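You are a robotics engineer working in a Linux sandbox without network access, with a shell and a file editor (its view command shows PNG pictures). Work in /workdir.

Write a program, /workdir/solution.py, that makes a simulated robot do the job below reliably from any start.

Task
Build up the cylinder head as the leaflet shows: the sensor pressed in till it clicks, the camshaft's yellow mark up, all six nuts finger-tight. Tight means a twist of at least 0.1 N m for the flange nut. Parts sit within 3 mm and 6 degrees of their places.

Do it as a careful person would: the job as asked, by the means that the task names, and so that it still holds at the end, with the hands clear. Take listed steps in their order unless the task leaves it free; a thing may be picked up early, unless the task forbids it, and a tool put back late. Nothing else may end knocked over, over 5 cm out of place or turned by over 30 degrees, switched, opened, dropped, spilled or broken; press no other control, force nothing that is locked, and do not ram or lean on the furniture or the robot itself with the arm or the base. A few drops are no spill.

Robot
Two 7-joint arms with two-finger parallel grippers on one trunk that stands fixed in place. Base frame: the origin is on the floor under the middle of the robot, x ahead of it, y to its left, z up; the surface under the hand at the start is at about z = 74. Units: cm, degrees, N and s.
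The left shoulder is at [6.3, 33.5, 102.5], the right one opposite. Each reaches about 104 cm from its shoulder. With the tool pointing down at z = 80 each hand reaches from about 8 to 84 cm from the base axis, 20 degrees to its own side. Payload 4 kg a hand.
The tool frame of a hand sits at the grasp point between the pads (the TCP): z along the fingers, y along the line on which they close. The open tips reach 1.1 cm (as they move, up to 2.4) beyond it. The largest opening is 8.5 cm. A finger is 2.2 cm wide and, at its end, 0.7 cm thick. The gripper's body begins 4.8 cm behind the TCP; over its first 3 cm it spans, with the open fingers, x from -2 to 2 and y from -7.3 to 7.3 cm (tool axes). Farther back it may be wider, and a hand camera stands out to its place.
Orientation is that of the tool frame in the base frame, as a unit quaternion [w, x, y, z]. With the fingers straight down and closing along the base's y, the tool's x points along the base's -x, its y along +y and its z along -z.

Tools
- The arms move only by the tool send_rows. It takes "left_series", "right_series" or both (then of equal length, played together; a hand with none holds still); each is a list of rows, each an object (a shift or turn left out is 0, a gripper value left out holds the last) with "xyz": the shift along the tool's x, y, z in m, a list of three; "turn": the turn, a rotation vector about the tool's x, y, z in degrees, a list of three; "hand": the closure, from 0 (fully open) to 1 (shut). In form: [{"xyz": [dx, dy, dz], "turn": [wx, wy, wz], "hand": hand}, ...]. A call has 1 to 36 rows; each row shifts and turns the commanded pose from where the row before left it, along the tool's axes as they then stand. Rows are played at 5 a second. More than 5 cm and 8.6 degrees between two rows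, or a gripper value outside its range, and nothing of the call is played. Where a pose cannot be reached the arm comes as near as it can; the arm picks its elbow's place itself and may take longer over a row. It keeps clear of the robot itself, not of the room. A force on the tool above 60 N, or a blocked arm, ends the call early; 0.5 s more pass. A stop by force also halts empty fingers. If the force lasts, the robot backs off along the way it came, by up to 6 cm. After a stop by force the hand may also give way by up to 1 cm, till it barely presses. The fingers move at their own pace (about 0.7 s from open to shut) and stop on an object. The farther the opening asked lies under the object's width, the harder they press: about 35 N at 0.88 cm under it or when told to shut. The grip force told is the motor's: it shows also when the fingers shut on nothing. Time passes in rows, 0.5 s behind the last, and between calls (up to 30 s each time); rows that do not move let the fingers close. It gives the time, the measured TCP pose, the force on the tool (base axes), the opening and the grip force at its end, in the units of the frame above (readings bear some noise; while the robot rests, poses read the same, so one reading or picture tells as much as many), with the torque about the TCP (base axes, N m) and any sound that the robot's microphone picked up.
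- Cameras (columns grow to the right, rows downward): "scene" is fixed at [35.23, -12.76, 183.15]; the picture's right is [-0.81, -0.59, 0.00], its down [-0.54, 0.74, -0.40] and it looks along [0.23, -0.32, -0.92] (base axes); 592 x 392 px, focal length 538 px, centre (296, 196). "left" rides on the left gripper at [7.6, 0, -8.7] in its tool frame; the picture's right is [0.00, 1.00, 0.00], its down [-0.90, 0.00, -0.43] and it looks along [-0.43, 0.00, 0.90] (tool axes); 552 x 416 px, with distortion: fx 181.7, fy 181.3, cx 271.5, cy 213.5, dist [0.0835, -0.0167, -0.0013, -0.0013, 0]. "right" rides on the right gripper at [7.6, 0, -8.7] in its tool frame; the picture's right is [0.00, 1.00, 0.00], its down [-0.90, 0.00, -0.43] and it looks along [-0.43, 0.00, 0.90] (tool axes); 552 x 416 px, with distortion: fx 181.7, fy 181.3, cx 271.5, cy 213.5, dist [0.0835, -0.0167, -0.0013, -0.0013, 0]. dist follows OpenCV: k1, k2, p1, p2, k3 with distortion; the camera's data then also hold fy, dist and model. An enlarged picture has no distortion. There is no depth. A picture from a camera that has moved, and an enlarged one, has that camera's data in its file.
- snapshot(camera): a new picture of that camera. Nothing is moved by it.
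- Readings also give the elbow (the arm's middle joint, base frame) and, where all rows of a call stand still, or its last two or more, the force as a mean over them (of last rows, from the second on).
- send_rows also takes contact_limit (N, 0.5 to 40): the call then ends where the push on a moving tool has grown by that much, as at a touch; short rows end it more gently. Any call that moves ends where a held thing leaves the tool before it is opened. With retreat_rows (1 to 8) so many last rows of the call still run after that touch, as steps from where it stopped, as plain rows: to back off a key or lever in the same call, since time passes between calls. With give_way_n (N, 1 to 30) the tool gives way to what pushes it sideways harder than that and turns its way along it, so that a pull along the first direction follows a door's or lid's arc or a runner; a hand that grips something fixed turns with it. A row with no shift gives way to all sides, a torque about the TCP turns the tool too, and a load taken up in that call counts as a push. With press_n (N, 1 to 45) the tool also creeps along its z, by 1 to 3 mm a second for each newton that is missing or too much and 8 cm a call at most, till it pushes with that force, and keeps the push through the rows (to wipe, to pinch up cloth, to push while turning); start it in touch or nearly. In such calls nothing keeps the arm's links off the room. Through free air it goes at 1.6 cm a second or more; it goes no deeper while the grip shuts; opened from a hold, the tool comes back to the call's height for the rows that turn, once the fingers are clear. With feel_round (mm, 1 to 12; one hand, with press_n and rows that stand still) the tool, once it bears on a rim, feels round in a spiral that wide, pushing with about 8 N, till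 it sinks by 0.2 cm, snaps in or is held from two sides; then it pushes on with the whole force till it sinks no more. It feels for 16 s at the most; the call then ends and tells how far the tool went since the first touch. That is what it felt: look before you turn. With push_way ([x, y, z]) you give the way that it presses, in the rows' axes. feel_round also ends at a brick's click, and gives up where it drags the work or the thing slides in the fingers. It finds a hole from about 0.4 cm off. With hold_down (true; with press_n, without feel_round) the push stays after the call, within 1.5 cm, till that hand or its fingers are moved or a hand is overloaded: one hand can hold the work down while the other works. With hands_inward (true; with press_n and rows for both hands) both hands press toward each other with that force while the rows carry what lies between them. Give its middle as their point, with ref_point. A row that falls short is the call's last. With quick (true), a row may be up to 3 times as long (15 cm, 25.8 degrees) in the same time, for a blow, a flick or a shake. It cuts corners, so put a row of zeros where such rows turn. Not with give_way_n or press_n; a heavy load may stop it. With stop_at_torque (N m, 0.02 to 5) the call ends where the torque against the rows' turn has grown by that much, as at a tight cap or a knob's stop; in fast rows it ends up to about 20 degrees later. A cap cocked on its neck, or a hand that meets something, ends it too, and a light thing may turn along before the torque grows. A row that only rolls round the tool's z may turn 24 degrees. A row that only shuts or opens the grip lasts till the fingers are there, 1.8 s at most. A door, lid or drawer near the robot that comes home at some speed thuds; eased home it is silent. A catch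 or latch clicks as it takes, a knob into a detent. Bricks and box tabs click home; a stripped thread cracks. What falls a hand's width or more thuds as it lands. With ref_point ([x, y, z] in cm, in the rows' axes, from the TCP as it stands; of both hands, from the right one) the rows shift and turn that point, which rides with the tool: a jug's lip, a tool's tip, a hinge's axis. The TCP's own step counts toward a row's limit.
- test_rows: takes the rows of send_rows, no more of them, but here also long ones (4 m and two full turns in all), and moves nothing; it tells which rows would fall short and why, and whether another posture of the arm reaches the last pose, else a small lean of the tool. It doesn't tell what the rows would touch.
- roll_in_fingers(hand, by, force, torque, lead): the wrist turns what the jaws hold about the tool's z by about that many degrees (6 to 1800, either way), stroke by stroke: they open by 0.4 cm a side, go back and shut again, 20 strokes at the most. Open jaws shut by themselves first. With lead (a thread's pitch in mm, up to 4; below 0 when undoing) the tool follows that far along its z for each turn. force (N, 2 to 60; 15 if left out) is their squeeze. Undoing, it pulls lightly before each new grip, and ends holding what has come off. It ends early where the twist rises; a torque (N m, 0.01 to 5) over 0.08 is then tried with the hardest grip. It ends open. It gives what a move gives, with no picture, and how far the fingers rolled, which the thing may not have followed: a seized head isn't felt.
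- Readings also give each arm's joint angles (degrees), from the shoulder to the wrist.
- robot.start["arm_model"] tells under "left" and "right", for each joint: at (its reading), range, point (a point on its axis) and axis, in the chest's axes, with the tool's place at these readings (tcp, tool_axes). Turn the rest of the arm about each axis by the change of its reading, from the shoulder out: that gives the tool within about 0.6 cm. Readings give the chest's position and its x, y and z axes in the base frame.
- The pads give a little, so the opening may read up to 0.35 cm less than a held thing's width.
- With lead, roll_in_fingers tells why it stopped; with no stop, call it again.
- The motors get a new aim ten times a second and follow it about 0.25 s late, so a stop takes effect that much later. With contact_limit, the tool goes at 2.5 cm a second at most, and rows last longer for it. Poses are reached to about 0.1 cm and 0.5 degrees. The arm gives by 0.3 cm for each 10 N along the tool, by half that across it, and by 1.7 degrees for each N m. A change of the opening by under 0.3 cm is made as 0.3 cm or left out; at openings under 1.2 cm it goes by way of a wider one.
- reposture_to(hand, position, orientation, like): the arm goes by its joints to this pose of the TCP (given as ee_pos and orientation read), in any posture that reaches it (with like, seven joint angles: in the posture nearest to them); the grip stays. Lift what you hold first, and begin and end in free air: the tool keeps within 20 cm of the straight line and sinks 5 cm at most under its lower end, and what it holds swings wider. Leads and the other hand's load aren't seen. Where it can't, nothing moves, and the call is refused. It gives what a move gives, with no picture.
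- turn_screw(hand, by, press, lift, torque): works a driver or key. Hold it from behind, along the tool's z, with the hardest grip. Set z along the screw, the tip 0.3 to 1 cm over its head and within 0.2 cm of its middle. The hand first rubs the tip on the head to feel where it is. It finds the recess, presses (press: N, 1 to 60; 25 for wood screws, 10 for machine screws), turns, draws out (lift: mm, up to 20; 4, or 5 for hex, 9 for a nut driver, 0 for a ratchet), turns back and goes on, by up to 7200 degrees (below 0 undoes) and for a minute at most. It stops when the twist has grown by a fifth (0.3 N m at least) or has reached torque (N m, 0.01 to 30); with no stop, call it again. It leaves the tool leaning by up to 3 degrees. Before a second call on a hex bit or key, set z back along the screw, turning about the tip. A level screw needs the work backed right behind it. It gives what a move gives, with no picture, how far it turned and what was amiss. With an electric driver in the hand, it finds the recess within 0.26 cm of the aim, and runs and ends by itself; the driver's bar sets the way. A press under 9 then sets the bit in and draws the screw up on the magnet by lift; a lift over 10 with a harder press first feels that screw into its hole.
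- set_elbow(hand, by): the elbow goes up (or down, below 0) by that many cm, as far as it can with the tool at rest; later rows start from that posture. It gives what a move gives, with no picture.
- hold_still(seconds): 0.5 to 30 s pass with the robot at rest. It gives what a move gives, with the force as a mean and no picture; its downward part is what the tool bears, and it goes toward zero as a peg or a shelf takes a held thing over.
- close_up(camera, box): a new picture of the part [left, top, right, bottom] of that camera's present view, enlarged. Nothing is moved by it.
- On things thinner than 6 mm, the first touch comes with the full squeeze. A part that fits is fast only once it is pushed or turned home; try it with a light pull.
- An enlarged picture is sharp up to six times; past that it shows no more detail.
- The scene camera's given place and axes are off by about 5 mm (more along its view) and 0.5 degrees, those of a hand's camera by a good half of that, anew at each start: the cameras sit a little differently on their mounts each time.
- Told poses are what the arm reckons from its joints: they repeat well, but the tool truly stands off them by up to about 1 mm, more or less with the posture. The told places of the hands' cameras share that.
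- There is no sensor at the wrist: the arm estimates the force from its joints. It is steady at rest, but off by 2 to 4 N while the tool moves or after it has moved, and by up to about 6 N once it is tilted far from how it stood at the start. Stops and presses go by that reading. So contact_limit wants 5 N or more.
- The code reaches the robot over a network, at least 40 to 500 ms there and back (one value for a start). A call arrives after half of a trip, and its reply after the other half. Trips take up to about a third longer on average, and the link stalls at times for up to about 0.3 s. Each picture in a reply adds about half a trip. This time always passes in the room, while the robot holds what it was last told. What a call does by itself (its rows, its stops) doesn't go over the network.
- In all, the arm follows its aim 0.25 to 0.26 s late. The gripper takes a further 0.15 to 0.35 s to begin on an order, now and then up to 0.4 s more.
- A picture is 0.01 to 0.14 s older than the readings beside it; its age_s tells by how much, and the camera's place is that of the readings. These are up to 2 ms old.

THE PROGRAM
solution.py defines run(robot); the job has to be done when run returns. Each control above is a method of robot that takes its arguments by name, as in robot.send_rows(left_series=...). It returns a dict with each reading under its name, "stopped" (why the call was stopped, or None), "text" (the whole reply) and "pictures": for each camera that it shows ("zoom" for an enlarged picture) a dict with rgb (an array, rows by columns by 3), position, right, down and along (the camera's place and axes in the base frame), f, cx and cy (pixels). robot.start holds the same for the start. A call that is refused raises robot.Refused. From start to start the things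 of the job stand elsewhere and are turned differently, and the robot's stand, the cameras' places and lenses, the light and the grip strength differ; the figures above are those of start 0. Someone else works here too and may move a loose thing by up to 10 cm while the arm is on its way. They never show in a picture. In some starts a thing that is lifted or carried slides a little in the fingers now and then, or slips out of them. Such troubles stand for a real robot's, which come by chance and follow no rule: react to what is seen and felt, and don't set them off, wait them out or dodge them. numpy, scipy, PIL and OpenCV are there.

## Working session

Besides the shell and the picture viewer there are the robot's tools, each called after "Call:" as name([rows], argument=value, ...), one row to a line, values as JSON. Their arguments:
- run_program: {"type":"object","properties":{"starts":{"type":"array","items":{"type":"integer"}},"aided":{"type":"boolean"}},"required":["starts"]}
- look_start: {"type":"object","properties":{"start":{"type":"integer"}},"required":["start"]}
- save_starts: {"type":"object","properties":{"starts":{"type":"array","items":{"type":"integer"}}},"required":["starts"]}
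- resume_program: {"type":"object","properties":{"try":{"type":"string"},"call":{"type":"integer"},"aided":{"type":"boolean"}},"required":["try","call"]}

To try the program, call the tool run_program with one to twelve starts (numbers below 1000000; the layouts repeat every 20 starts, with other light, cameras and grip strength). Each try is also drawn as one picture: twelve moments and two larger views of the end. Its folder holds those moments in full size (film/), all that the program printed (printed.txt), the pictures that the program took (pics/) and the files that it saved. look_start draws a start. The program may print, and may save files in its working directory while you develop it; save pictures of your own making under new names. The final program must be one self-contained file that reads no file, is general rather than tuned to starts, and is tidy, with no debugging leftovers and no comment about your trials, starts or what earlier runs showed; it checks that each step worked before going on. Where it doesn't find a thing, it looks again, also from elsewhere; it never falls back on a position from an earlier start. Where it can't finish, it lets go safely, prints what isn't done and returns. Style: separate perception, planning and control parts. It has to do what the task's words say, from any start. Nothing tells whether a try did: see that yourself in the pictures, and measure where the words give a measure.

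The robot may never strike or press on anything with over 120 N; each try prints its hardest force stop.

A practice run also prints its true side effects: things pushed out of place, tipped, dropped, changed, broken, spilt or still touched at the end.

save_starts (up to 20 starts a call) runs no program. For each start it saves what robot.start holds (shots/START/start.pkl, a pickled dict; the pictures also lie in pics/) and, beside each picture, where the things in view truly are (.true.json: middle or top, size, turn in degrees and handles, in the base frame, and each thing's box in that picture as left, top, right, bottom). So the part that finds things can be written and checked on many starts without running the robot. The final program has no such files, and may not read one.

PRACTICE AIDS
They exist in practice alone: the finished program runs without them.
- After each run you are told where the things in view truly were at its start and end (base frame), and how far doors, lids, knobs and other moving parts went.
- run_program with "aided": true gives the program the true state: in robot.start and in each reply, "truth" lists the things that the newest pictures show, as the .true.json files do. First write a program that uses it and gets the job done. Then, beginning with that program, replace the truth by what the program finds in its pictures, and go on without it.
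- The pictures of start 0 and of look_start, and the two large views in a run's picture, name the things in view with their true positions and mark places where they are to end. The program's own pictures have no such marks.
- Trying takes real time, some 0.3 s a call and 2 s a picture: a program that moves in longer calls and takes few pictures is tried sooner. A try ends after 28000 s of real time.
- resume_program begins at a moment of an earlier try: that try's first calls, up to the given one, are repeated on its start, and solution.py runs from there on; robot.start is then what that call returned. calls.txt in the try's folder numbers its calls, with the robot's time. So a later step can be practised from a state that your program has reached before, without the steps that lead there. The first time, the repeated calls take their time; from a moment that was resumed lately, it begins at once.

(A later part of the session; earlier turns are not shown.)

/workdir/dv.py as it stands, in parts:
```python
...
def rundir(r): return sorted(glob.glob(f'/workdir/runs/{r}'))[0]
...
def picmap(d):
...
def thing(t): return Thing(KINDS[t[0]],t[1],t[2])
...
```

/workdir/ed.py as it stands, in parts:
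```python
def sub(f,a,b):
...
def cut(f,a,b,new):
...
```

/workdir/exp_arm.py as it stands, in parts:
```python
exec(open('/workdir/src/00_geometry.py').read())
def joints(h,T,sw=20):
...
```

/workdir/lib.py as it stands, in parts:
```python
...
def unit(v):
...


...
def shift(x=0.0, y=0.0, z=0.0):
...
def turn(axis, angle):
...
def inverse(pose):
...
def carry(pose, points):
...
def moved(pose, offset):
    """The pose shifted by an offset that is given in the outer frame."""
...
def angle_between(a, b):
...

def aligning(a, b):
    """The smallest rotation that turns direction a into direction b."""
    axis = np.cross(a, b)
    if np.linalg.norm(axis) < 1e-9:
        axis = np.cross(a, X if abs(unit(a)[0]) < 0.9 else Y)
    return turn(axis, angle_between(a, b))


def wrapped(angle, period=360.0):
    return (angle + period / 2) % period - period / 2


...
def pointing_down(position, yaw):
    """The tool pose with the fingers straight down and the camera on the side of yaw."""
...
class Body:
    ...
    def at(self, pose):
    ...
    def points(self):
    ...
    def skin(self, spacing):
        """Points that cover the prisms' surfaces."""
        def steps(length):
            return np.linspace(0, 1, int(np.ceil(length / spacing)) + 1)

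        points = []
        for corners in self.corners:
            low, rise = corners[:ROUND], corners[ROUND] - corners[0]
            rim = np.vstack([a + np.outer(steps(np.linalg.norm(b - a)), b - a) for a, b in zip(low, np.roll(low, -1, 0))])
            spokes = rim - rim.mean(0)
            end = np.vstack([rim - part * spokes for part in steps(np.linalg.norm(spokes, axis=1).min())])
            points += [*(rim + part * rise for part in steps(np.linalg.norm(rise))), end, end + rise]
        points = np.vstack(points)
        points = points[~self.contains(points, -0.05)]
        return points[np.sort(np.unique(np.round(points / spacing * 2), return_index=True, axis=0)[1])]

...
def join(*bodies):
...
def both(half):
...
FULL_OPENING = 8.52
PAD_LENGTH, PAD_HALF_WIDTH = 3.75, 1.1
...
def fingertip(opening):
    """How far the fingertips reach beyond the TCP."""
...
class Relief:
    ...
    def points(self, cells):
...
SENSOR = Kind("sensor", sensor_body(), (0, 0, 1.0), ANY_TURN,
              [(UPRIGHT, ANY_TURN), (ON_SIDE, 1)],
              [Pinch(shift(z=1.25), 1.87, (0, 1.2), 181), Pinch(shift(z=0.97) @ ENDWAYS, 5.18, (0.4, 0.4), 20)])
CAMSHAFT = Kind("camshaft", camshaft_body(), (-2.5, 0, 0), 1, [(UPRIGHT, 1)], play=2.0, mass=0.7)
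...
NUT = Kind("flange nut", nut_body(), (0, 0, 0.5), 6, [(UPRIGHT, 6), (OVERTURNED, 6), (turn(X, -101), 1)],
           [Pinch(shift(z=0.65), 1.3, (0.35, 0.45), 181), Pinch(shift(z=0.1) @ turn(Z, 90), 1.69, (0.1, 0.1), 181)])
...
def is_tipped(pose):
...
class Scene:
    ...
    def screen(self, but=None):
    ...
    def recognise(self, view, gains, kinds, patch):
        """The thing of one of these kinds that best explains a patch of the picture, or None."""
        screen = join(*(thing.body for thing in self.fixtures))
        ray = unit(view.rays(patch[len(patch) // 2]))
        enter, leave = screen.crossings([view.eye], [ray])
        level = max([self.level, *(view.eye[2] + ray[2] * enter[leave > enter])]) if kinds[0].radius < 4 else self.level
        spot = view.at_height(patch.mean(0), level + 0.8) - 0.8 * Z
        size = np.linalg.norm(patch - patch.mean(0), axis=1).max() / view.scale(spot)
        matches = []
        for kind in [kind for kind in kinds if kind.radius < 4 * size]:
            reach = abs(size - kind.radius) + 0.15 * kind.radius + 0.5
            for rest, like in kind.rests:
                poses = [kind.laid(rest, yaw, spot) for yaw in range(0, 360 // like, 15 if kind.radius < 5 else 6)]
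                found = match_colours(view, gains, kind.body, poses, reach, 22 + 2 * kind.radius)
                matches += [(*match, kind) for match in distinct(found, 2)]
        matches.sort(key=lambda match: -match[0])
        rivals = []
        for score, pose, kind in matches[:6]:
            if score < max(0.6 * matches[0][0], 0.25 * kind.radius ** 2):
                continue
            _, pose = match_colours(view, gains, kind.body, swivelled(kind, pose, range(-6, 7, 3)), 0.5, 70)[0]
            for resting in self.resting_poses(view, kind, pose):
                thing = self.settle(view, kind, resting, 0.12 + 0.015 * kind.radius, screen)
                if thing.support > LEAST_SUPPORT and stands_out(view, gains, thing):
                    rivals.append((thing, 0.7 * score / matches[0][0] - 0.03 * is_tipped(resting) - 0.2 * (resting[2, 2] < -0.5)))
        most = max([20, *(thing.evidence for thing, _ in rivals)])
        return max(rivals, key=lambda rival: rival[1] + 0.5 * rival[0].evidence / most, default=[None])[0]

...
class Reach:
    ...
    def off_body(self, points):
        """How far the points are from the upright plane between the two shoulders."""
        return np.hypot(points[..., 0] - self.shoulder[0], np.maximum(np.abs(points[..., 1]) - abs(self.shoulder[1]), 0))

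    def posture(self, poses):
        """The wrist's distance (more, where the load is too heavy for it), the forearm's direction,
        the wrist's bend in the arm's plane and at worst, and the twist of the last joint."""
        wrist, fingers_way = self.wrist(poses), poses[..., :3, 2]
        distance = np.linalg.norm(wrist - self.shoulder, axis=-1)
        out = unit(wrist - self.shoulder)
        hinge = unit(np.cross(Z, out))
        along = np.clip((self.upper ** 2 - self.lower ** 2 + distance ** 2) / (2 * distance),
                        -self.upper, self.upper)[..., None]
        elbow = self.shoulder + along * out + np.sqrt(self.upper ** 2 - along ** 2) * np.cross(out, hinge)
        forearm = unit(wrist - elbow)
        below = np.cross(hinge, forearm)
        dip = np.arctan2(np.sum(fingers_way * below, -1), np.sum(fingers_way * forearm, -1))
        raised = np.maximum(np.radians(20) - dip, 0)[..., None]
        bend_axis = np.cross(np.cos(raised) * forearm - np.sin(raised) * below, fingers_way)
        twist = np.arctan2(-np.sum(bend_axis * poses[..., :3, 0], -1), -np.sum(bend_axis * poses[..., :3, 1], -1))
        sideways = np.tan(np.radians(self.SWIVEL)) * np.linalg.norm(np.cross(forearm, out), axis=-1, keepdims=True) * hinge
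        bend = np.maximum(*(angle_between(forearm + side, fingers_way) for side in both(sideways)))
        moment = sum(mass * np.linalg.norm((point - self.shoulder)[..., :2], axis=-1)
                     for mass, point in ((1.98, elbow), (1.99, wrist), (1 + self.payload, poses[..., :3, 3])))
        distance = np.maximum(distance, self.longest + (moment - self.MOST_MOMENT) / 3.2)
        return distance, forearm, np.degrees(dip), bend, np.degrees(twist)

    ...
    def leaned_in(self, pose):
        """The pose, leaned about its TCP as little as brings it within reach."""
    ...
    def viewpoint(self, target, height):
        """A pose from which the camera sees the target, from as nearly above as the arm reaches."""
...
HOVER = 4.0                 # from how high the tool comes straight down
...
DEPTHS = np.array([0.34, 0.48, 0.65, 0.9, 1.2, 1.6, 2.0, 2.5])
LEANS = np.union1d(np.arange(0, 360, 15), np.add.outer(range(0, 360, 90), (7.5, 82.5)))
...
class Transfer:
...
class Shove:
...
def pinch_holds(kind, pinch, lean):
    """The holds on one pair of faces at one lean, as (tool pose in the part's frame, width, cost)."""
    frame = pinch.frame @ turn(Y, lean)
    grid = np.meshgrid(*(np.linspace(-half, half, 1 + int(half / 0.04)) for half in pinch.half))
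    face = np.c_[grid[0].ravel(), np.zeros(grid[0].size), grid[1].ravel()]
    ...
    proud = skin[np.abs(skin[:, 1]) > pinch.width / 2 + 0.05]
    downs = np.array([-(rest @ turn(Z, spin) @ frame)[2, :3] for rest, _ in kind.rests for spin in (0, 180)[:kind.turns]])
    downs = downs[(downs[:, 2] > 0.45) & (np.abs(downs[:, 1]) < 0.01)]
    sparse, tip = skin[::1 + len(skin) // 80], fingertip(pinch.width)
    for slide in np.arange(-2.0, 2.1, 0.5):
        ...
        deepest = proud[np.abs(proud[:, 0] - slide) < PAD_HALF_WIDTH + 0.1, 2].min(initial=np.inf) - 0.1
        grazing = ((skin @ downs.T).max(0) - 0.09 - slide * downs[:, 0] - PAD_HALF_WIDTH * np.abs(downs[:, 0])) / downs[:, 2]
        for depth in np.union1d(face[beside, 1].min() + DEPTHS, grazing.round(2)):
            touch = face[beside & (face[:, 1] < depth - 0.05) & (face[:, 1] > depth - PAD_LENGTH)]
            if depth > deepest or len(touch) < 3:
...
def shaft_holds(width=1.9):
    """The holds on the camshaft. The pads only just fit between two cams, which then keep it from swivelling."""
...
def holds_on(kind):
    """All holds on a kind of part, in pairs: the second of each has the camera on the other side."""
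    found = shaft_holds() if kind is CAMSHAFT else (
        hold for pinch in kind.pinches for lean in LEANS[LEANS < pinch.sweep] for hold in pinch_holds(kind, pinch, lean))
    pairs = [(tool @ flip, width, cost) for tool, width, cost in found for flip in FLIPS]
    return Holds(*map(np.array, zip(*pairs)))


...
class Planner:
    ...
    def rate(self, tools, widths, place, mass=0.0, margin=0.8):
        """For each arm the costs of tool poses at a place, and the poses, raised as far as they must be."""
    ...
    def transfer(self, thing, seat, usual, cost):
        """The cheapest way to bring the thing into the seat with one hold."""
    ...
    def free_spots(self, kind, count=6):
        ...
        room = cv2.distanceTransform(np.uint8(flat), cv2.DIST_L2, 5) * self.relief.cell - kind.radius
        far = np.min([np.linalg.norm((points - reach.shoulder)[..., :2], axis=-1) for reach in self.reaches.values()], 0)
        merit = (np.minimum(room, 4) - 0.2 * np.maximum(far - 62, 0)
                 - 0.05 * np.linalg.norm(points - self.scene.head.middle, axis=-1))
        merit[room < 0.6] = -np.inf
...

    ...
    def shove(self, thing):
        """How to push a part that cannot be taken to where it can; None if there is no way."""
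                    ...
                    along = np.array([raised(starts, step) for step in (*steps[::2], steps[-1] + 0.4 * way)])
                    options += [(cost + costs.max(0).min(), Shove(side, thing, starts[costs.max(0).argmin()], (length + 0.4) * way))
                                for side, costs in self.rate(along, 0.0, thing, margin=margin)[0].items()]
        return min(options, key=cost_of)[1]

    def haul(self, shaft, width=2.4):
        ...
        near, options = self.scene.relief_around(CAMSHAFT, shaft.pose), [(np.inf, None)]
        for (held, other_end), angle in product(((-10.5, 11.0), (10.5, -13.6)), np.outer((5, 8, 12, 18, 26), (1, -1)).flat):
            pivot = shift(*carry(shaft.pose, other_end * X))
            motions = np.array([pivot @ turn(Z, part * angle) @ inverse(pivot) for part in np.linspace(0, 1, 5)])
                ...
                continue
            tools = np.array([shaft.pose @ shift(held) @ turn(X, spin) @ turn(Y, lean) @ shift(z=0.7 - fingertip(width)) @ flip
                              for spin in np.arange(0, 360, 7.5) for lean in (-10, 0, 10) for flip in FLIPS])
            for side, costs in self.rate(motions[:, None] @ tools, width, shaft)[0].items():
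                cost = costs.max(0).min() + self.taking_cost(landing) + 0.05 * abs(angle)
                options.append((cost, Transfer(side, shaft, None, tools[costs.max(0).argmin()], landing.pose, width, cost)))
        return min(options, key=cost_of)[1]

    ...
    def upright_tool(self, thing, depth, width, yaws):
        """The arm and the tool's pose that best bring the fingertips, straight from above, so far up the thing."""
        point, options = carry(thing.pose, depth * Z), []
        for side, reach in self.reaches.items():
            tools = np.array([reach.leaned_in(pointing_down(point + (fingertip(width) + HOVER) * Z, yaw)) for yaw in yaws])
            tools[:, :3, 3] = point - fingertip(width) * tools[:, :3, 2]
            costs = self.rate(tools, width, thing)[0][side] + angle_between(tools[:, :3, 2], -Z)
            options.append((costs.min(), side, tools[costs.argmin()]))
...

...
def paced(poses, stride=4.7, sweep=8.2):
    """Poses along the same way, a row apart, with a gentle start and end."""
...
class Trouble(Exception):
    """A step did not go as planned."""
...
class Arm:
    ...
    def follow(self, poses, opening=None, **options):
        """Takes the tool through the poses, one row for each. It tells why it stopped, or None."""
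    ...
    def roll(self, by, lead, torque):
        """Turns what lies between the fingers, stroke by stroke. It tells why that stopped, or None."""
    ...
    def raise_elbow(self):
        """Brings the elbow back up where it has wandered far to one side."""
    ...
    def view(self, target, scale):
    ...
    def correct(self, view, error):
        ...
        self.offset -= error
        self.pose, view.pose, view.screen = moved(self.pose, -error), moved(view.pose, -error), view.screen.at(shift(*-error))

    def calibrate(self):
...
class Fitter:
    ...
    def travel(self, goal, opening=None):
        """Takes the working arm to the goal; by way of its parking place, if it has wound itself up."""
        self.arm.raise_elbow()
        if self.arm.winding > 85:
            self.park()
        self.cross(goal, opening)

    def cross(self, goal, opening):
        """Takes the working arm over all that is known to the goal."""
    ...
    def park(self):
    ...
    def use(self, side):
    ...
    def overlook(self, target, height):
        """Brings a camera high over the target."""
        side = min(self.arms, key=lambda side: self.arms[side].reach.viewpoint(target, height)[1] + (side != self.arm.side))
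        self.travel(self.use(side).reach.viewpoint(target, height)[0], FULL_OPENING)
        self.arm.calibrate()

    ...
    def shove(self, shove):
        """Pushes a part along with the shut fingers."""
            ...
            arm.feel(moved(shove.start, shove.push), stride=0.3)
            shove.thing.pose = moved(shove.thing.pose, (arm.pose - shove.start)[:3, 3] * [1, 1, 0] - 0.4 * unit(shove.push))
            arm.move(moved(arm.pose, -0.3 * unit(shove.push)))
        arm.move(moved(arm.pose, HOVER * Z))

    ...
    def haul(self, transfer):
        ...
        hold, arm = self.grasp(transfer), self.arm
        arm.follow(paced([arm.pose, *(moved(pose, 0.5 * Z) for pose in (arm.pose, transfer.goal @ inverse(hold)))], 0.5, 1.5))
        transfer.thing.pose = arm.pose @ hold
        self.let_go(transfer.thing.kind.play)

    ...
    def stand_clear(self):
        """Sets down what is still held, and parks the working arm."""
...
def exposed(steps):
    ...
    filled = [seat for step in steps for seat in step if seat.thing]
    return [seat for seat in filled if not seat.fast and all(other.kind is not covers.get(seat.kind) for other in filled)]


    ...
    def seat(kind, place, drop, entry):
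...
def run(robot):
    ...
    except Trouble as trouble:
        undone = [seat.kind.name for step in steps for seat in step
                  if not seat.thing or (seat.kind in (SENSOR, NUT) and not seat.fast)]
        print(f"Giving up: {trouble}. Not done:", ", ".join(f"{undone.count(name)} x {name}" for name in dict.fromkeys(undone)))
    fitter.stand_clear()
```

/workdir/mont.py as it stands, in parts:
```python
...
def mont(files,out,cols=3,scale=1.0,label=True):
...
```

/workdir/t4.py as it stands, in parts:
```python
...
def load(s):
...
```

```bash
cd /workdir && python3 - <<'E'
from ed import *
cut('00_geometry.py','def aligning','def wrapped','')
sub('10_models.py','''            rim = np.vstack([a + np.outer(steps(np.linalg.norm(b - a)), b - a) for a, b in zip(low, np.roll(low, -1, 0))])
''','''            rim = np.vstack([a + np.outer(steps(np.linalg.norm(b - a)), b - a)
                             for a, b in zip(low, np.roll(low, -1, 0))])
''')
sub('25_scene.py','''                    rivals.append((thing, 0.7 * score / matches[0][0] - 0.03 * is_tipped(resting) - 0.2 * (resting[2, 2] < -0.5)))
''','''                    oddness = 0.03 * is_tipped(resting) + 0.2 * (resting[2, 2] < -0.5)
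                    rivals.append((thing, 0.7 * score / matches[0][0] - oddness))
''')
sub('30_reach.py','''        return np.hypot(points[..., 0] - self.shoulder[0], np.maximum(np.abs(points[..., 1]) - abs(self.shoulder[1]), 0))
''','''        aside = np.maximum(np.abs(points[..., 1]) - abs(self.shoulder[1]), 0)
        return np.hypot(points[..., 0] - self.shoulder[0], aside)
''')
sub('30_reach.py','''        sideways = np.tan(np.radians(self.SWIVEL)) * np.linalg.norm(np.cross(forearm, out), axis=-1, keepdims=True) * hinge
        bend = np.maximum(*(angle_between(forearm + side, fingers_way) for side in both(sideways)))
''','''        sideways = np.tan(np.radians(self.SWIVEL)) * np.linalg.norm(np.cross(forearm, out), axis=-1, keepdims=True)
        bend = np.maximum(*(angle_between(forearm + side * hinge, fingers_way) for side in both(sideways)))
''')
sub('33_holds.py','''    downs = np.array([-(rest @ turn(Z, spin) @ frame)[2, :3] for rest, _ in kind.rests for spin in (0, 180)[:kind.turns]])
''','''    downs = np.array([-(rest @ turn(Z, spin) @ frame)[2, :3]
                      for rest, _ in kind.rests for spin in (0, 180)[:kind.turns]])
''')
sub('33_holds.py','''        grazing = ((skin @ downs.T).max(0) - 0.09 - slide * downs[:, 0] - PAD_HALF_WIDTH * np.abs(downs[:, 0])) / downs[:, 2]
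        for depth in np.union1d(face[beside, 1].min() + DEPTHS, grazing.round(2)):
''','''        to_bench = (skin @ downs.T).max(0) - 0.09 - slide * downs[:, 0] - PAD_HALF_WIDTH * np.abs(downs[:, 0])
        for depth in np.union1d(face[beside, 1].min() + DEPTHS, (to_bench / downs[:, 2]).round(2)):
''')
sub('33_holds.py','''    found = shaft_holds() if kind is CAMSHAFT else (
        hold for pinch in kind.pinches for lean in LEANS[LEANS < pinch.sweep] for hold in pinch_holds(kind, pinch, lean))
''','''    pinched = (hold for pinch in kind.pinches for lean in LEANS[LEANS < pinch.sweep]
               for hold in pinch_holds(kind, pinch, lean))
    found = shaft_holds() if kind is CAMSHAFT else pinched
''')
sub('33_holds.py','''        far = np.min([np.linalg.norm((points - reach.shoulder)[..., :2], axis=-1) for reach in self.reaches.values()], 0)
''','''        far = np.min([np.linalg.norm((points - reach.shoulder)[..., :2], axis=-1)
                      for reach in self.reaches.values()], 0)
''')
sub('33_holds.py','''                    options += [(cost + costs.max(0).min(), Shove(side, thing, starts[costs.max(0).argmin()], (length + 0.4) * way))
                                for side, costs in self.rate(along, 0.0, thing, margin=margin)[0].items()]
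''','''                    for side, costs in self.rate(along, 0.0, thing, margin=margin)[0].items():
                        start = starts[costs.max(0).argmin()]
                        options.append((cost + costs.max(0).min(), Shove(side, thing, start, (length + 0.4) * way)))
''')
sub('33_holds.py','''        for (held, other_end), angle in product(((-10.5, 11.0), (10.5, -13.6)), np.outer((5, 8, 12, 18, 26), (1, -1)).flat):
''','''        angles = np.outer((5, 8, 12, 18, 26), (1, -1)).flat
        for (held, other_end), angle in product(((-10.5, 11.0), (10.5, -13.6)), angles):
''')
sub('33_holds.py','''            tools = np.array([shaft.pose @ shift(held) @ turn(X, spin) @ turn(Y, lean) @ shift(z=0.7 - fingertip(width)) @ flip
''','''            journal = shaft.pose @ shift(held)
            tools = np.array([journal @ turn(X, spin) @ turn(Y, lean) @ shift(z=0.7 - fingertip(width)) @ flip
''')
sub('33_holds.py','''                options.append((cost, Transfer(side, shaft, None, tools[costs.max(0).argmin()], landing.pose, width, cost)))
''','''                pick = tools[costs.max(0).argmin()]
                options.append((cost, Transfer(side, shaft, None, pick, landing.pose, width, cost)))
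''')
sub('33_holds.py','''        point, options = carry(thing.pose, depth * Z), []
        for side, reach in self.reaches.items():
            tools = np.array([reach.leaned_in(pointing_down(point + (fingertip(width) + HOVER) * Z, yaw)) for yaw in yaws])
            tools[:, :3, 3] = point - fingertip(width) * tools[:, :3, 2]
''','''        point, tip, options = carry(thing.pose, depth * Z), fingertip(width), []
        for side, reach in self.reaches.items():
            tools = np.array([reach.leaned_in(pointing_down(point + (tip + HOVER) * Z, yaw)) for yaw in yaws])
            tools[:, :3, 3] = point - tip * tools[:, :3, 2]
''')
sub('40_arm.py','''        self.pose, view.pose, view.screen = moved(self.pose, -error), moved(view.pose, -error), view.screen.at(shift(*-error))
''','''        self.pose = moved(self.pose, -error)
        view.pose, view.screen = moved(view.pose, -error), view.screen.at(shift(*-error))
''')
sub('50_job.py','''        side = min(self.arms, key=lambda side: self.arms[side].reach.viewpoint(target, height)[1] + (side != self.arm.side))
        self.travel(self.use(side).reach.viewpoint(target, height)[0], FULL_OPENING)
''','''        arm = min(self.arms.values(), key=lambda arm: arm.reach.viewpoint(target, height)[1] + (arm is not self.arm))
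        self.travel(self.use(arm.side).reach.viewpoint(target, height)[0], FULL_OPENING)
''')
sub('50_job.py','''            shove.thing.pose = moved(shove.thing.pose, (arm.pose - shove.start)[:3, 3] * [1, 1, 0] - 0.4 * unit(shove.push))
''','''            gone = (arm.pose - shove.start)[:3, 3] * [1, 1, 0]
            shove.thing.pose = moved(shove.thing.pose, gone - 0.4 * unit(shove.push))
''')
sub('50_job.py','''        arm.follow(paced([arm.pose, *(moved(pose, 0.5 * Z) for pose in (arm.pose, transfer.goal @ inverse(hold)))], 0.5, 1.5))
''','''        ends = [moved(pose, 0.5 * Z) for pose in (arm.pose, transfer.goal @ inverse(hold))]
        arm.follow(paced([arm.pose, *ends], 0.5, 1.5))
''')
sub('50_job.py','''    return [seat for seat in filled if not seat.fast and all(other.kind is not covers.get(seat.kind) for other in filled)]
''','''    fitted = {seat.kind for seat in filled}
    return [seat for seat in filled if not seat.fast and covers.get(seat.kind) not in fitted]
''')
sub('50_job.py','''        undone = [seat.kind.name for step in steps for seat in step
                  if not seat.thing or (seat.kind in (SENSOR, NUT) and not seat.fast)]
        print(f"Giving up: {trouble}. Not done:", ", ".join(f"{undone.count(name)} x {name}" for name in dict.fromkeys(undone)))
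    fitter.stand_clear()
''','''        undone = Counter(seat.kind.name for step in steps for seat in step
                         if not seat.thing or (seat.kind in (SENSOR, NUT) and not seat.fast))
        print(f"Giving up: {trouble}. Not done:", ", ".join(f"{count} x {name}" for name, count in undone.items()))
    else:
        print("Done: all parts were seen in their places, the sensor is home and the nuts are tight.")
    finally:
        fitter.stand_clear()
''')
sub('50_job.py','''        self.arm.raise_elbow()
        if self.arm.winding > 85:
            self.park()
        self.cross(goal, opening)
''','''        load = self.arm.load
        self.arm.raise_elbow()
        if self.arm.winding > 85:
            self.park()
        if self.arm.load is not load:
            raise Trouble(f"the {load.kind.name} has slipped out")
        self.cross(goal, opening)
''')
E
./build.sh sol; python3 unused.py; awk 'length>120 {print NR": "$0}' lib.py; export OMP_NUM_THREADS=1 OPENBLAS_NUM_THREADS=1; (timeout 500 python3 t4.py 0 1 14 > /tmp/a.txt 2>&1 &  timeout 500 python3 t4.py 2 7 18 > /tmp/b.txt 2>&1; wait); cat /tmp/a.txt /tmp/b.txt | cut -c1-150 | head -40
```

```text
unused ['ALLOY', 'BLUE', 'DARK', 'PAPER']
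long lines []
0 sensor   [-12, -11, 1] 90 r 6.5 1.9 8 8 13s stop
1 adjuster [-16, -9, 1] 90 r 8.7 1.2 45 45 1s stop
1 sensor   [-19, 10, 1] 90 l 8.7 1.9 7 8 10s stop
14 sensor   [-45, 6, 1] 90 r 7.6 5.2 23 0 12s stop
2 adjuster [-18, -1, 1] 90 l 7.1 1.2 30 60 2s stop
2 sensor   [-7, -10, 1] 90 l 9.2 5.2 15 8 14s stop
7 missing roller follower []
7 sensor   [-26, -14, 1] 90 l 6.3 1.9 15 15 10s stop
18 missing lash adjuster []
18 sensor   [-42, -5, 1] 90 l 6.8 1.9 30 60 2s stop
18 NONE camshaft [(array([ 1.6, 16.8,  2.3]), array([-0.1, -0.2,  1. ]))]
```

```bash
cd /workdir && rm -rf src_v8 && cp -r src src_v8 && md5sum solution.py lib.py
```

```text
371b8622bd830b5838d97ec3748ddef9  solution.py
371b8622bd830b5838d97ec3748ddef9  lib.py
```

Call:
run_program(starts=[121,134,122,123,125,128])

```text
start 121: the program ran to its end; ended at 2529 s after 607 calls; force stops 0; side effects: none; picture: runs/032_start121/film.png
truly, at the start (base frame, cm): lash adjuster middle [55.6, 2.0, 75.8], turned 35.0 degrees; roller follower middle [61.6, 39.7, 74.9], turned -119.0 degrees; lash adjuster middle [72.3, 34.9, 75.8], turned -56.0 degrees; roller follower middle [78.9, 26.6, 74.9], turned 131.0 degrees; lash adjuster middle [58.6, 31.6, 76.7], turned 37.0 degrees; roller follower middle [83.5, 9.3, 74.9], turned -72.0 degrees; lash adjuster middle [57.0, 12.8, 74.6], turned -97.0 degrees; roller follower middle [53.3, 13.2, 74.9], turned -138.0 degrees; camshaft middle [67.2, -26.3, 78.1], turned 180.0 degrees; bearing cap middle [83.2, -2.6, 74.9], turned -16.0 degrees; bearing cap middle [69.5, -42.1, 74.9], turned 45.0 degrees; bearing cap middle [60.0, -38.9, 74.9], turned -136.0 degrees; flange nut middle [53.5, -35.4, 74.6], turned -53.0 degrees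; flange nut middle [71.6, -51.6, 74.6], turned -175.0 degrees; flange nut middle [57.5, -44.5, 74.6], turned -90.0 degrees; flange nut middle [73.7, -47.8, 74.6], turned -2.0 degrees
truly, at the end (base frame, cm): lash adjuster middle [63.8, 0.0, 80.8], turned 124.0 degrees; roller follower middle [66.0, -7.0, 83.1], turned -90.0 degrees; lash adjuster middle [63.8, -10.5, 80.8], turned -150.0 degrees; roller follower middle [66.0, 0.0, 83.1], turned -89.0 degrees; lash adjuster middle [63.8, 3.5, 80.8], turned -40.0 degrees; roller follower middle [66.0, -10.5, 83.1], turned -90.0 degrees; lash adjuster middle [63.8, -7.0, 80.8], turned 101.0 degrees; roller follower middle [66.0, 3.5, 83.1], turned -90.0 degrees; camshaft middle [66.0, -2.3, 85.3], turned -90.0 degrees; bearing cap middle [66.0, 6.9, 86.2], turned 90.0 degrees; bearing cap middle [66.0, -14.0, 86.2], turned 90.0 degrees; bearing cap middle [66.0, -3.5, 86.2], turned -90.0 degrees; flange nut middle [63.6, -3.5, 87.6], turned -32.0 degrees; flange nut middle [68.4, 7.0, 87.6], turned 140.0 degrees; flange nut middle [63.6, 7.0, 87.6], turned -36.0 degrees; flange nut middle [63.6, -14.0, 87.6], turned 4.0 degrees
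Done: all parts were seen in their places, the sensor is home and the nuts are tight.

start 134: the program ran to its end; ended at 377 s after 182 calls; force stops 0; side effects: none; picture: runs/032_start134/film.png
truly, at the start (base frame, cm): lash adjuster middle [66.8, -47.9, 75.8], turned 142.0 degrees; roller follower middle [69.7, -53.4, 74.9], turned -20.0 degrees; roller follower middle [61.5, -21.0, 75.4], turned 6.0 degrees; lash adjuster middle [51.6, -29.6, 75.8], turned 147.0 degrees; roller follower middle [86.4, -39.9, 74.9], turned 15.0 degrees; lash adjuster middle [48.3, -34.0, 75.8], turned -39.0 degrees; roller follower middle [57.8, -63.2, 74.9], turned -63.0 degrees; camshaft middle [38.2, -66.3, 78.1], turned 135.0 degrees; bearing cap middle [17.9, -82.6, 74.9], turned -149.0 degrees; bearing cap middle [15.5, -65.4, 74.9], turned 118.0 degrees; bearing cap middle [7.8, -79.6, 74.9], turned -78.0 degrees; flange nut middle [32.9, -44.9, 74.6], turned 23.0 degrees; flange nut middle [44.2, -81.3, 74.6], turned 32.0 degrees; flange nut middle [23.0, -65.6, 74.6], turned -150.0 degrees; flange nut middle [22.6, -59.2, 74.6], turned 44.0 degrees; flange nut middle [26.7, -74.0, 74.6], turned 105.0 degrees
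truly, at the end (base frame, cm): lash adjuster middle [54.7, -42.7, 80.8], turned -150.0 degrees; roller follower middle [69.7, -53.4, 74.9], turned -20.0 degrees; lash adjuster middle [50.6, -61.8, 75.8], turned -156.0 degrees; roller follower middle [61.5, -21.0, 75.4], turned 6.0 degrees; lash adjuster middle [52.2, -45.1, 80.8], turned -165.0 degrees; roller follower middle [86.4, -39.9, 74.9], turned 15.0 degrees; lash adjuster middle [44.8, -52.5, 80.8], turned 7.0 degrees; roller follower middle [57.8, -63.2, 74.9], turned -63.0 degrees; camshaft middle [38.2, -66.3, 78.1], turned 135.0 degrees; bearing cap middle [17.9, -82.6, 74.9], turned -149.0 degrees; bearing cap middle [15.5, -65.4, 74.9], turned 118.0 degrees; bearing cap middle [7.8, -79.6, 74.9], turned -78.0 degrees; flange nut middle [32.9, -44.9, 74.6], turned 23.0 degrees; flange nut middle [44.2, -81.3, 74.6], turned 32.0 degrees; flange nut middle [23.0, -65.6, 74.6], turned -150.0 degrees; flange nut middle [22.6, -59.2, 74.6], turned 44.0 degrees
Giving up: no further lash adjuster can be taken. Not done: 1 x lash adjuster, 4 x roller follower, 1 x sensor, 1 x camshaft, 3 x bearing cap, 6 x flange nut

start 122: the program ran to its end; ended at 1899 s after 461 calls; force stops 0; side effects: none; picture: runs/032_start122/film.png
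truly, at the start (base frame, cm): lash adjuster middle [65.5, 24.3, 74.6], turned -2.0 degrees; roller follower middle [53.6, 14.5, 74.9], turned -161.0 degrees; lash adjuster middle [62.8, 39.8, 76.7], turned 100.0 degrees; roller follower middle [51.2, 35.2, 74.9], turned 21.0 degrees; lash adjuster middle [54.3, 23.9, 75.8], turned 157.0 degrees; roller follower middle [57.8, 1.9, 74.9], turned -3.0 degrees; lash adjuster middle [61.4, 28.9, 76.7], turned 121.0 degrees; roller follower middle [77.7, 37.4, 74.9], turned 5.0 degrees; camshaft middle [73.7, -17.4, 78.1], turned -164.0 degrees; bearing cap middle [82.5, 11.1, 74.9], turned 175.0 degrees; bearing cap middle [63.0, -33.4, 74.9], turned -162.0 degrees; bearing cap middle [68.6, -33.1, 74.9], turned 19.0 degrees; flange nut middle [79.8, -27.7, 74.6], turned -121.0 degrees; flange nut middle [57.5, -23.9, 74.6], turned -113.0 degrees; flange nut middle [53.2, 0.6, 74.6], turned 163.0 degrees; flange nut middle [52.8, -7.6, 74.6], turned 96.0 degrees
truly, at the end (base frame, cm): lash adjuster middle [63.8, 10.0, 80.8], turned -36.0 degrees; roller follower middle [65.9, 10.0, 83.1], turned -89.0 degrees; lash adjuster middle [63.8, -0.5, 80.8], turned -12.0 degrees; roller follower middle [65.9, 3.0, 83.1], turned -90.0 degrees; lash adjuster middle [63.8, 2.9, 80.8], turned -156.0 degrees; roller follower middle [66.0, -0.6, 83.1], turned -90.0 degrees; lash adjuster middle [63.8, 13.5, 80.8], turned 37.0 degrees; roller follower middle [66.0, 13.4, 83.1], turned -90.0 degrees; camshaft middle [66.0, 7.7, 85.3], turned -90.0 degrees; bearing cap middle [66.0, 17.0, 86.2], turned 90.0 degrees; bearing cap middle [66.0, -4.0, 86.2], turned -90.0 degrees; bearing cap middle [66.0, 6.4, 86.2], turned 90.0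 degrees; flange nut middle [63.6, -4.0, 87.6], turned -102.0 degrees; flange nut middle [68.4, -4.0, 87.6], turned -94.0 degrees; flange nut middle [68.4, 6.5, 87.6], turned -161.0 degrees; flange nut middle [63.6, 17.0, 87.6], turned 103.0 degrees
Done: all parts were seen in their places, the sensor is home and the nuts are tight.

start 123: the program ran to its end; ended at 4716 s after 1535 calls; force stops 0; side effects: none; picture: runs/032_start123/film.png
truly, at the start (base frame, cm): lash adjuster middle [74.5, 32.8, 75.8], turned 91.0 degrees; roller follower middle [81.9, 24.2, 74.9], turned -144.0 degrees; lash adjuster middle [75.2, 13.8, 74.6], turned 91.0 degrees; roller follower middle [58.1, 18.6, 74.9], turned 91.0 degrees; lash adjuster middle [66.9, 19.3, 74.6], turned 179.0 degrees; roller follower middle [52.2, 30.8, 74.9], turned -134.0 degrees; lash adjuster middle [83.2, 15.0, 75.8], turned 33.0 degrees; roller follower middle [80.0, 2.8, 74.9], turned -66.0 degrees; camshaft middle [71.2, -22.1, 78.1], turned -180.0 degrees; bearing cap middle [82.5, -4.5, 74.9], turned 150.0 degrees; bearing cap middle [69.2, -39.1, 74.9], turned -133.0 degrees; bearing cap middle [61.6, -33.5, 74.9], turned -141.0 degrees; flange nut middle [72.7, -33.0, 74.6], turned -131.0 degrees; flange nut middle [60.4, -50.9, 74.6], turned -72.0 degrees; flange nut middle [72.5, -28.4, 74.6], turned 113.0 degrees; flange nut middle [54.1, -31.7, 74.6], turned -160.0 degrees
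truly, at the end (base frame, cm): lash adjuster middle [63.8, -5.5, 80.8], turned 12.0 degrees; roller follower middle [66.0, 8.4, 83.1], turned -90.0 degrees; roller follower middle [65.9, -2.1, 83.1], turned -90.0 degrees; lash adjuster middle [63.8, -2.1, 80.8], turned 124.0 degrees; roller follower middle [66.0, 4.9, 83.1], turned -90.0 degrees; lash adjuster middle [63.8, 5.0, 80.8], turned -56.0 degrees; roller follower middle [66.0, -5.6, 83.1], turned -91.0 degrees; camshaft middle [66.0, 2.7, 85.3], turned -90.0 degrees; bearing cap middle [66.0, 12.0, 86.2], turned -90.0 degrees; bearing cap middle [66.0, -9.0, 86.2], turned -90.0 degrees; bearing cap middle [66.0, 1.4, 86.2], turned -90.0 degrees; flange nut middle [68.4, 1.5, 87.6], turned -99.0 degrees; flange nut middle [68.4, -9.0, 88.3], turned -99.0 degrees; flange nut middle [63.6, -9.0, 87.7], turned 134.0 degrees; flange nut middle [63.6, 12.0, 87.6], turned -136.0 degrees; flange nut middle [63.6, 1.5, 87.6], turned -150.0 degrees
Giving up: no further flange nut is to be seen. Not done: 1 x flange nut

start 125: the program ran to its end; ended at 1809 s after 453 calls; force stops 0; side effects: none; picture: runs/032_start125/film.png
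truly, at the start (base frame, cm): lash adjuster middle [51.4, 63.9, 75.8], turned -34.0 degrees; roller follower middle [34.1, 78.0, 74.9], turned 170.0 degrees; lash adjuster middle [35.8, 42.6, 75.8], turned 96.0 degrees; roller follower middle [63.3, 59.0, 74.9], turned 86.0 degrees; lash adjuster middle [64.1, 51.0, 75.8], turned -143.0 degrees; roller follower middle [51.3, 35.8, 74.9], turned 72.0 degrees; lash adjuster middle [24.7, 73.8, 75.8], turned -136.0 degrees; roller follower middle [24.2, 59.7, 75.6], turned -84.0 degrees; camshaft middle [73.2, 29.0, 78.1], turned -135.0 degrees; bearing cap middle [82.1, 2.8, 74.9], turned 114.0 degrees; bearing cap middle [96.4, 26.0, 74.9], turned -154.0 degrees; bearing cap middle [75.0, 45.6, 74.9], turned -47.0 degrees; flange nut middle [57.6, 27.8, 74.6], turned 38.0 degrees; flange nut middle [69.4, 50.6, 74.6], turned -59.0 degrees; flange nut middle [75.9, 20.7, 74.6], turned -128.0 degrees; flange nut middle [72.2, 17.6, 74.6], turned -29.0 degrees
truly, at the end (base frame, cm): lash adjuster middle [59.6, 37.7, 80.8], turned -125.0 degrees; roller follower middle [51.2, 49.1, 83.1], turned -45.0 degrees; lash adjuster middle [57.1, 40.2, 80.8], turned 35.0 degrees; roller follower middle [58.7, 41.7, 83.1], turned -45.0 degrees; lash adjuster middle [49.7, 47.6, 80.8], turned 148.0 degrees; roller follower middle [61.1, 39.3, 83.1], turned -45.0 degrees; lash adjuster middle [52.1, 45.2, 80.8], turned 146.0 degrees; roller follower middle [53.6, 46.6, 83.1], turned -45.0 degrees; camshaft middle [55.4, 45.0, 85.3], turned -45.0 degrees; bearing cap middle [63.6, 36.7, 86.2], turned 135.0 degrees; bearing cap middle [48.8, 51.7, 86.2], turned -45.0 degrees; bearing cap middle [56.2, 44.2, 86.2], turned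 -45.0 degrees; flange nut middle [65.3, 38.5, 87.6], turned 109.0 degrees; flange nut middle [57.9, 45.9, 87.6], turned -46.0 degrees; flange nut middle [47.1, 49.9, 87.6], turned -107.0 degrees; flange nut middle [61.9, 35.1, 87.6], turned -1.0 degrees
Done: all parts were seen in their places, the sensor is home and the nuts are tight.

start 128: the program ran to its end; ended at 1908 s after 493 calls; force stops 0; side effects: none; picture: runs/032_start128/film.png
truly, at the start (base frame, cm): lash adjuster middle [53.5, -24.1, 75.8], turned 25.0 degrees; roller follower middle [60.0, -27.1, 75.5], turned 176.0 degrees; lash adjuster middle [57.1, -21.6, 75.8], turned -37.0 degrees; roller follower middle [78.2, -4.3, 74.9], turned -128.0 degrees; lash adjuster middle [69.4, -37.9, 75.8], turned 103.0 degrees; roller follower middle [46.7, -28.6, 74.9], turned -49.0 degrees; lash adjuster middle [64.5, -9.5, 75.8], turned -114.0 degrees; roller follower middle [89.5, -29.4, 74.9], turned 90.0 degrees; camshaft middle [37.4, -58.3, 78.1], turned 137.0 degrees; bearing cap middle [18.8, -78.2, 74.9], turned -147.0 degrees; bearing cap middle [37.5, -75.0, 74.9], turned 57.0 degrees; bearing cap middle [53.3, -59.5, 74.9], turned 95.0 degrees; flange nut middle [17.1, -68.1, 74.6], turned -34.0 degrees; flange nut middle [57.7, -52.9, 74.6], turned -78.0 degrees; flange nut middle [21.7, -57.4, 74.6], turned -66.0 degrees; flange nut middle [41.3, -33.7, 74.6], turned 101.0 degrees
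truly, at the end (base frame, cm): lash adjuster middle [44.8, -45.5, 80.8], turned 56.0 degrees; roller follower middle [53.7, -39.6, 83.1], turned -135.0 degrees; lash adjuster middle [54.6, -35.6, 80.8], turned -11.0 degrees; roller follower middle [56.2, -37.1, 83.1], turned -135.0 degrees; lash adjuster middle [47.3, -43.0, 80.8], turned 123.0 degrees; roller follower middle [48.8, -44.6, 83.1], turned -135.0 degrees; lash adjuster middle [52.2, -38.1, 80.8], turned -76.0 degrees; roller follower middle [46.3, -47.0, 83.1], turned -135.0 degrees; camshaft middle [52.2, -41.1, 85.3], turned -135.0 degrees; bearing cap middle [43.8, -49.5, 86.2], turned -135.0 degrees; bearing cap middle [51.3, -42.1, 86.2], turned -135.0 degrees; bearing cap middle [58.7, -34.6, 86.2], turned -135.0 degrees; flange nut middle [42.1, -47.8, 87.6], turned 35.0 degrees; flange nut middle [57.0, -33.0, 87.6], turned -62.0 degrees; flange nut middle [45.5, -51.2, 87.6], turned -31.0 degrees; flange nut middle [60.4, -36.3, 87.6], turned 33.0 degrees
Done: all parts were seen in their places, the sensor is home and the nuts are tight.
```

View /workdir/runs/032_start134/film.png

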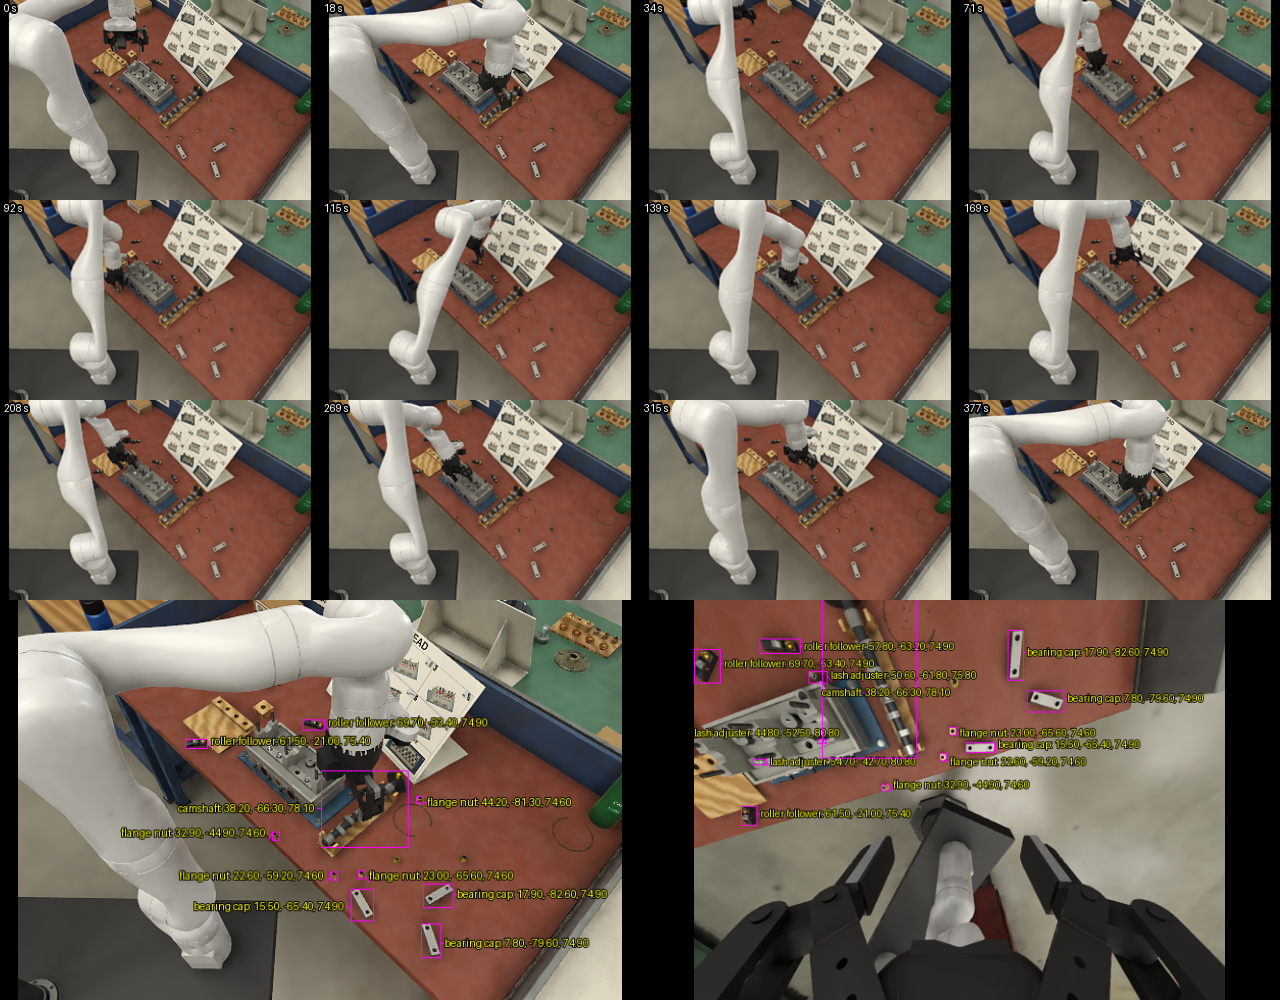

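View /workdir/runs/032_start123/film.png

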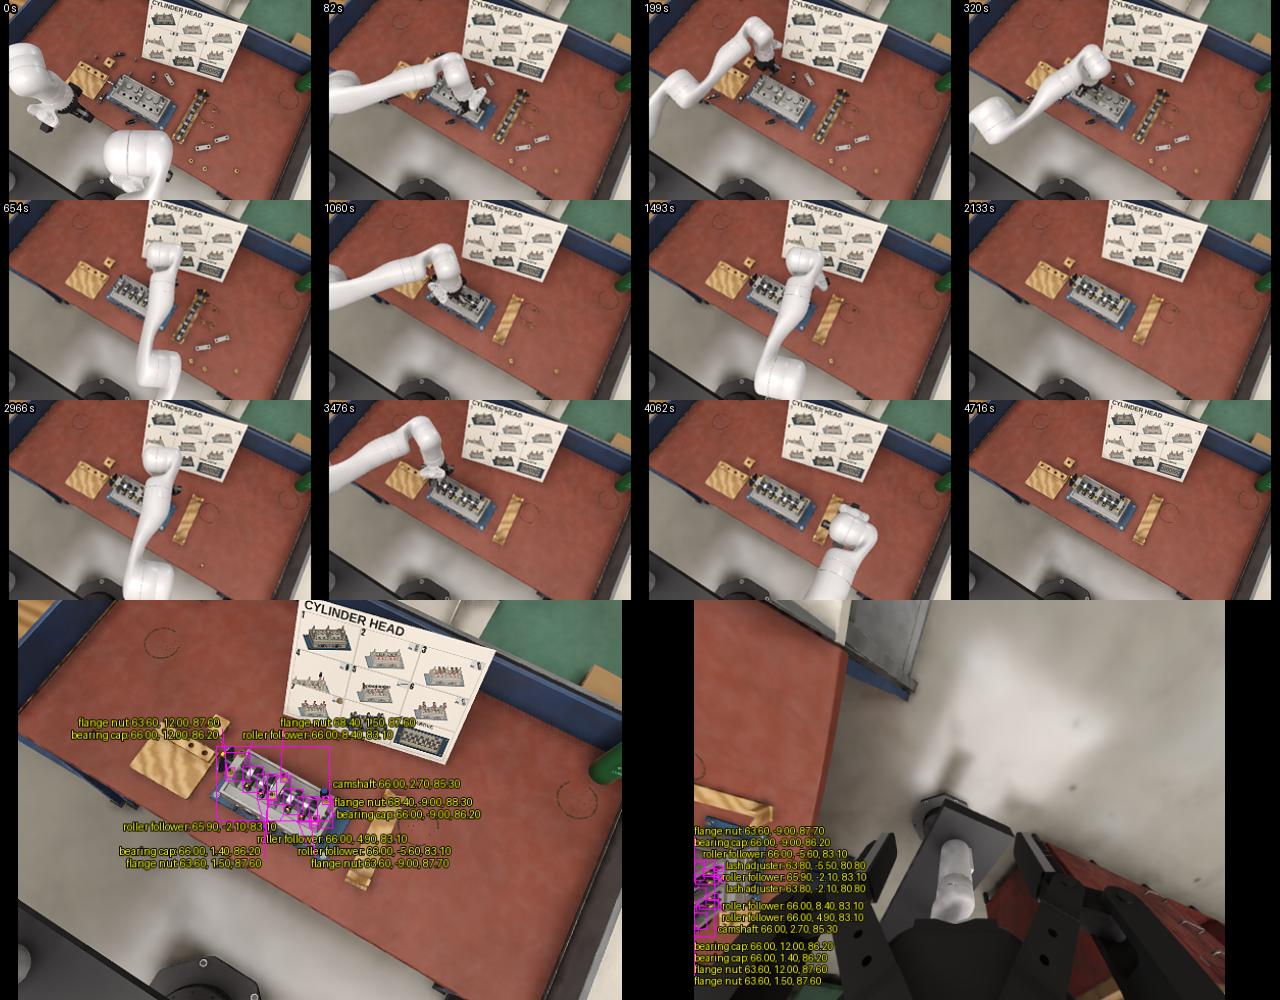

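```bash
cd /workdir && ls runs/032_start134 runs/032_start134/pics | head -20; ls runs/032_start134/pics | wc -l; head -5 runs/032_start134/calls.txt | cut -c1-250; grep -n roll_in runs/032_start123/calls.txt | cut -c1-160 | head -40; cat mont.py
```

```text
runs/032_start134:
calls.txt
film
film.png
pics
printed.txt
solution.py

runs/032_start134/pics:
000_left.json
000_left.png
000_right.json
000_right.png
000_scene.json
000_scene.png
004_zoom.json
004_zoom.png
008_zoom.json
008_zoom.png
009_scene.json
148
1 7.1 s send_rows
2 9.7 s reposture_to
3 9.9 s close_up
4 14.6 s send_rows
5 17.4 s reposture_to
420:420 988.9 s roll_in_fingers
421:421 1060.2 s roll_in_fingers
422:422 1107.9 s roll_in_fingers
470:470 1273.0 s roll_in_fingers
471:471 1344.1 s roll_in_fingers
472:472 1392.0 s roll_in_fingers
575:575 1734.3 s roll_in_fingers
576:576 1805.8 s roll_in_fingers
577:577 1854.3 s roll_in_fingers
665:665 2203.1 s roll_in_fingers
666:666 2274.3 s roll_in_fingers
667:667 2313.8 s roll_in_fingers
1032:1032 3405.4 s roll_in_fingers
1033:1033 3476.3 s roll_in_fingers
1034:1034 3515.7 s roll_in_fingers
import sys
from PIL import Image, ImageDraw
def mont(files,out,cols=3,scale=1.0,label=True):
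    ims=[Image.open(f).convert('RGB') if isinstance(f,str) else Image.fromarray(f) for f in files]
    w=int(max(i.width for i in ims)*scale); h=int(max(i.height for i in ims)*scale)
    rows=(len(ims)+cols-1)//cols
    W=Image.new('RGB',(w*cols,h*rows))
    for k,im in enumerate(ims):
        im=im.resize((int(im.width*scale),int(im.height*scale)),Image.LANCZOS)
        if label and isinstance(files[k],str): ImageDraw.Draw(im).text((3,3),files[k].split('/')[-1][:-4],fill=(255,255,0))
        W.paste(im,((k%cols)*w,(k//cols)*h))
    W.save(out)
if __name__=='__main__':
    mont(sys.argv[4:],sys.argv[1],int(sys.argv[2]),float(sys.argv[3]))
```

```bash
cd /workdir && cat > g1.py <<'E'
"""montage of a plain run's pictures between two calls: g1.py RUN FROM TO [cols] [scale]"""
from dv import *
from PIL import ImageDraw
d=rundir(sys.argv[1]); m=picmap(d); ns=[n for n in m if int(sys.argv[2])<=n<=int(sys.argv[3])]; ims=[]
for n in ns:
    im=np.array(Image.open(m[n]).convert('RGB')); cv2.putText(im,str(n),(5,35),0,1.2,(255,255,0),3); ims.append(im)
mont(ims,sys.argv[6] if len(sys.argv)>6 else 'v/m.png',int(sys.argv[4]),float(sys.argv[5])); print(len(ns))
E
python3 g1.py 032_start134 30 182 8 0.42; python3 g1.py 032_start123 340 480 8 0.42 v/m2.png
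```

```text
50
37
```

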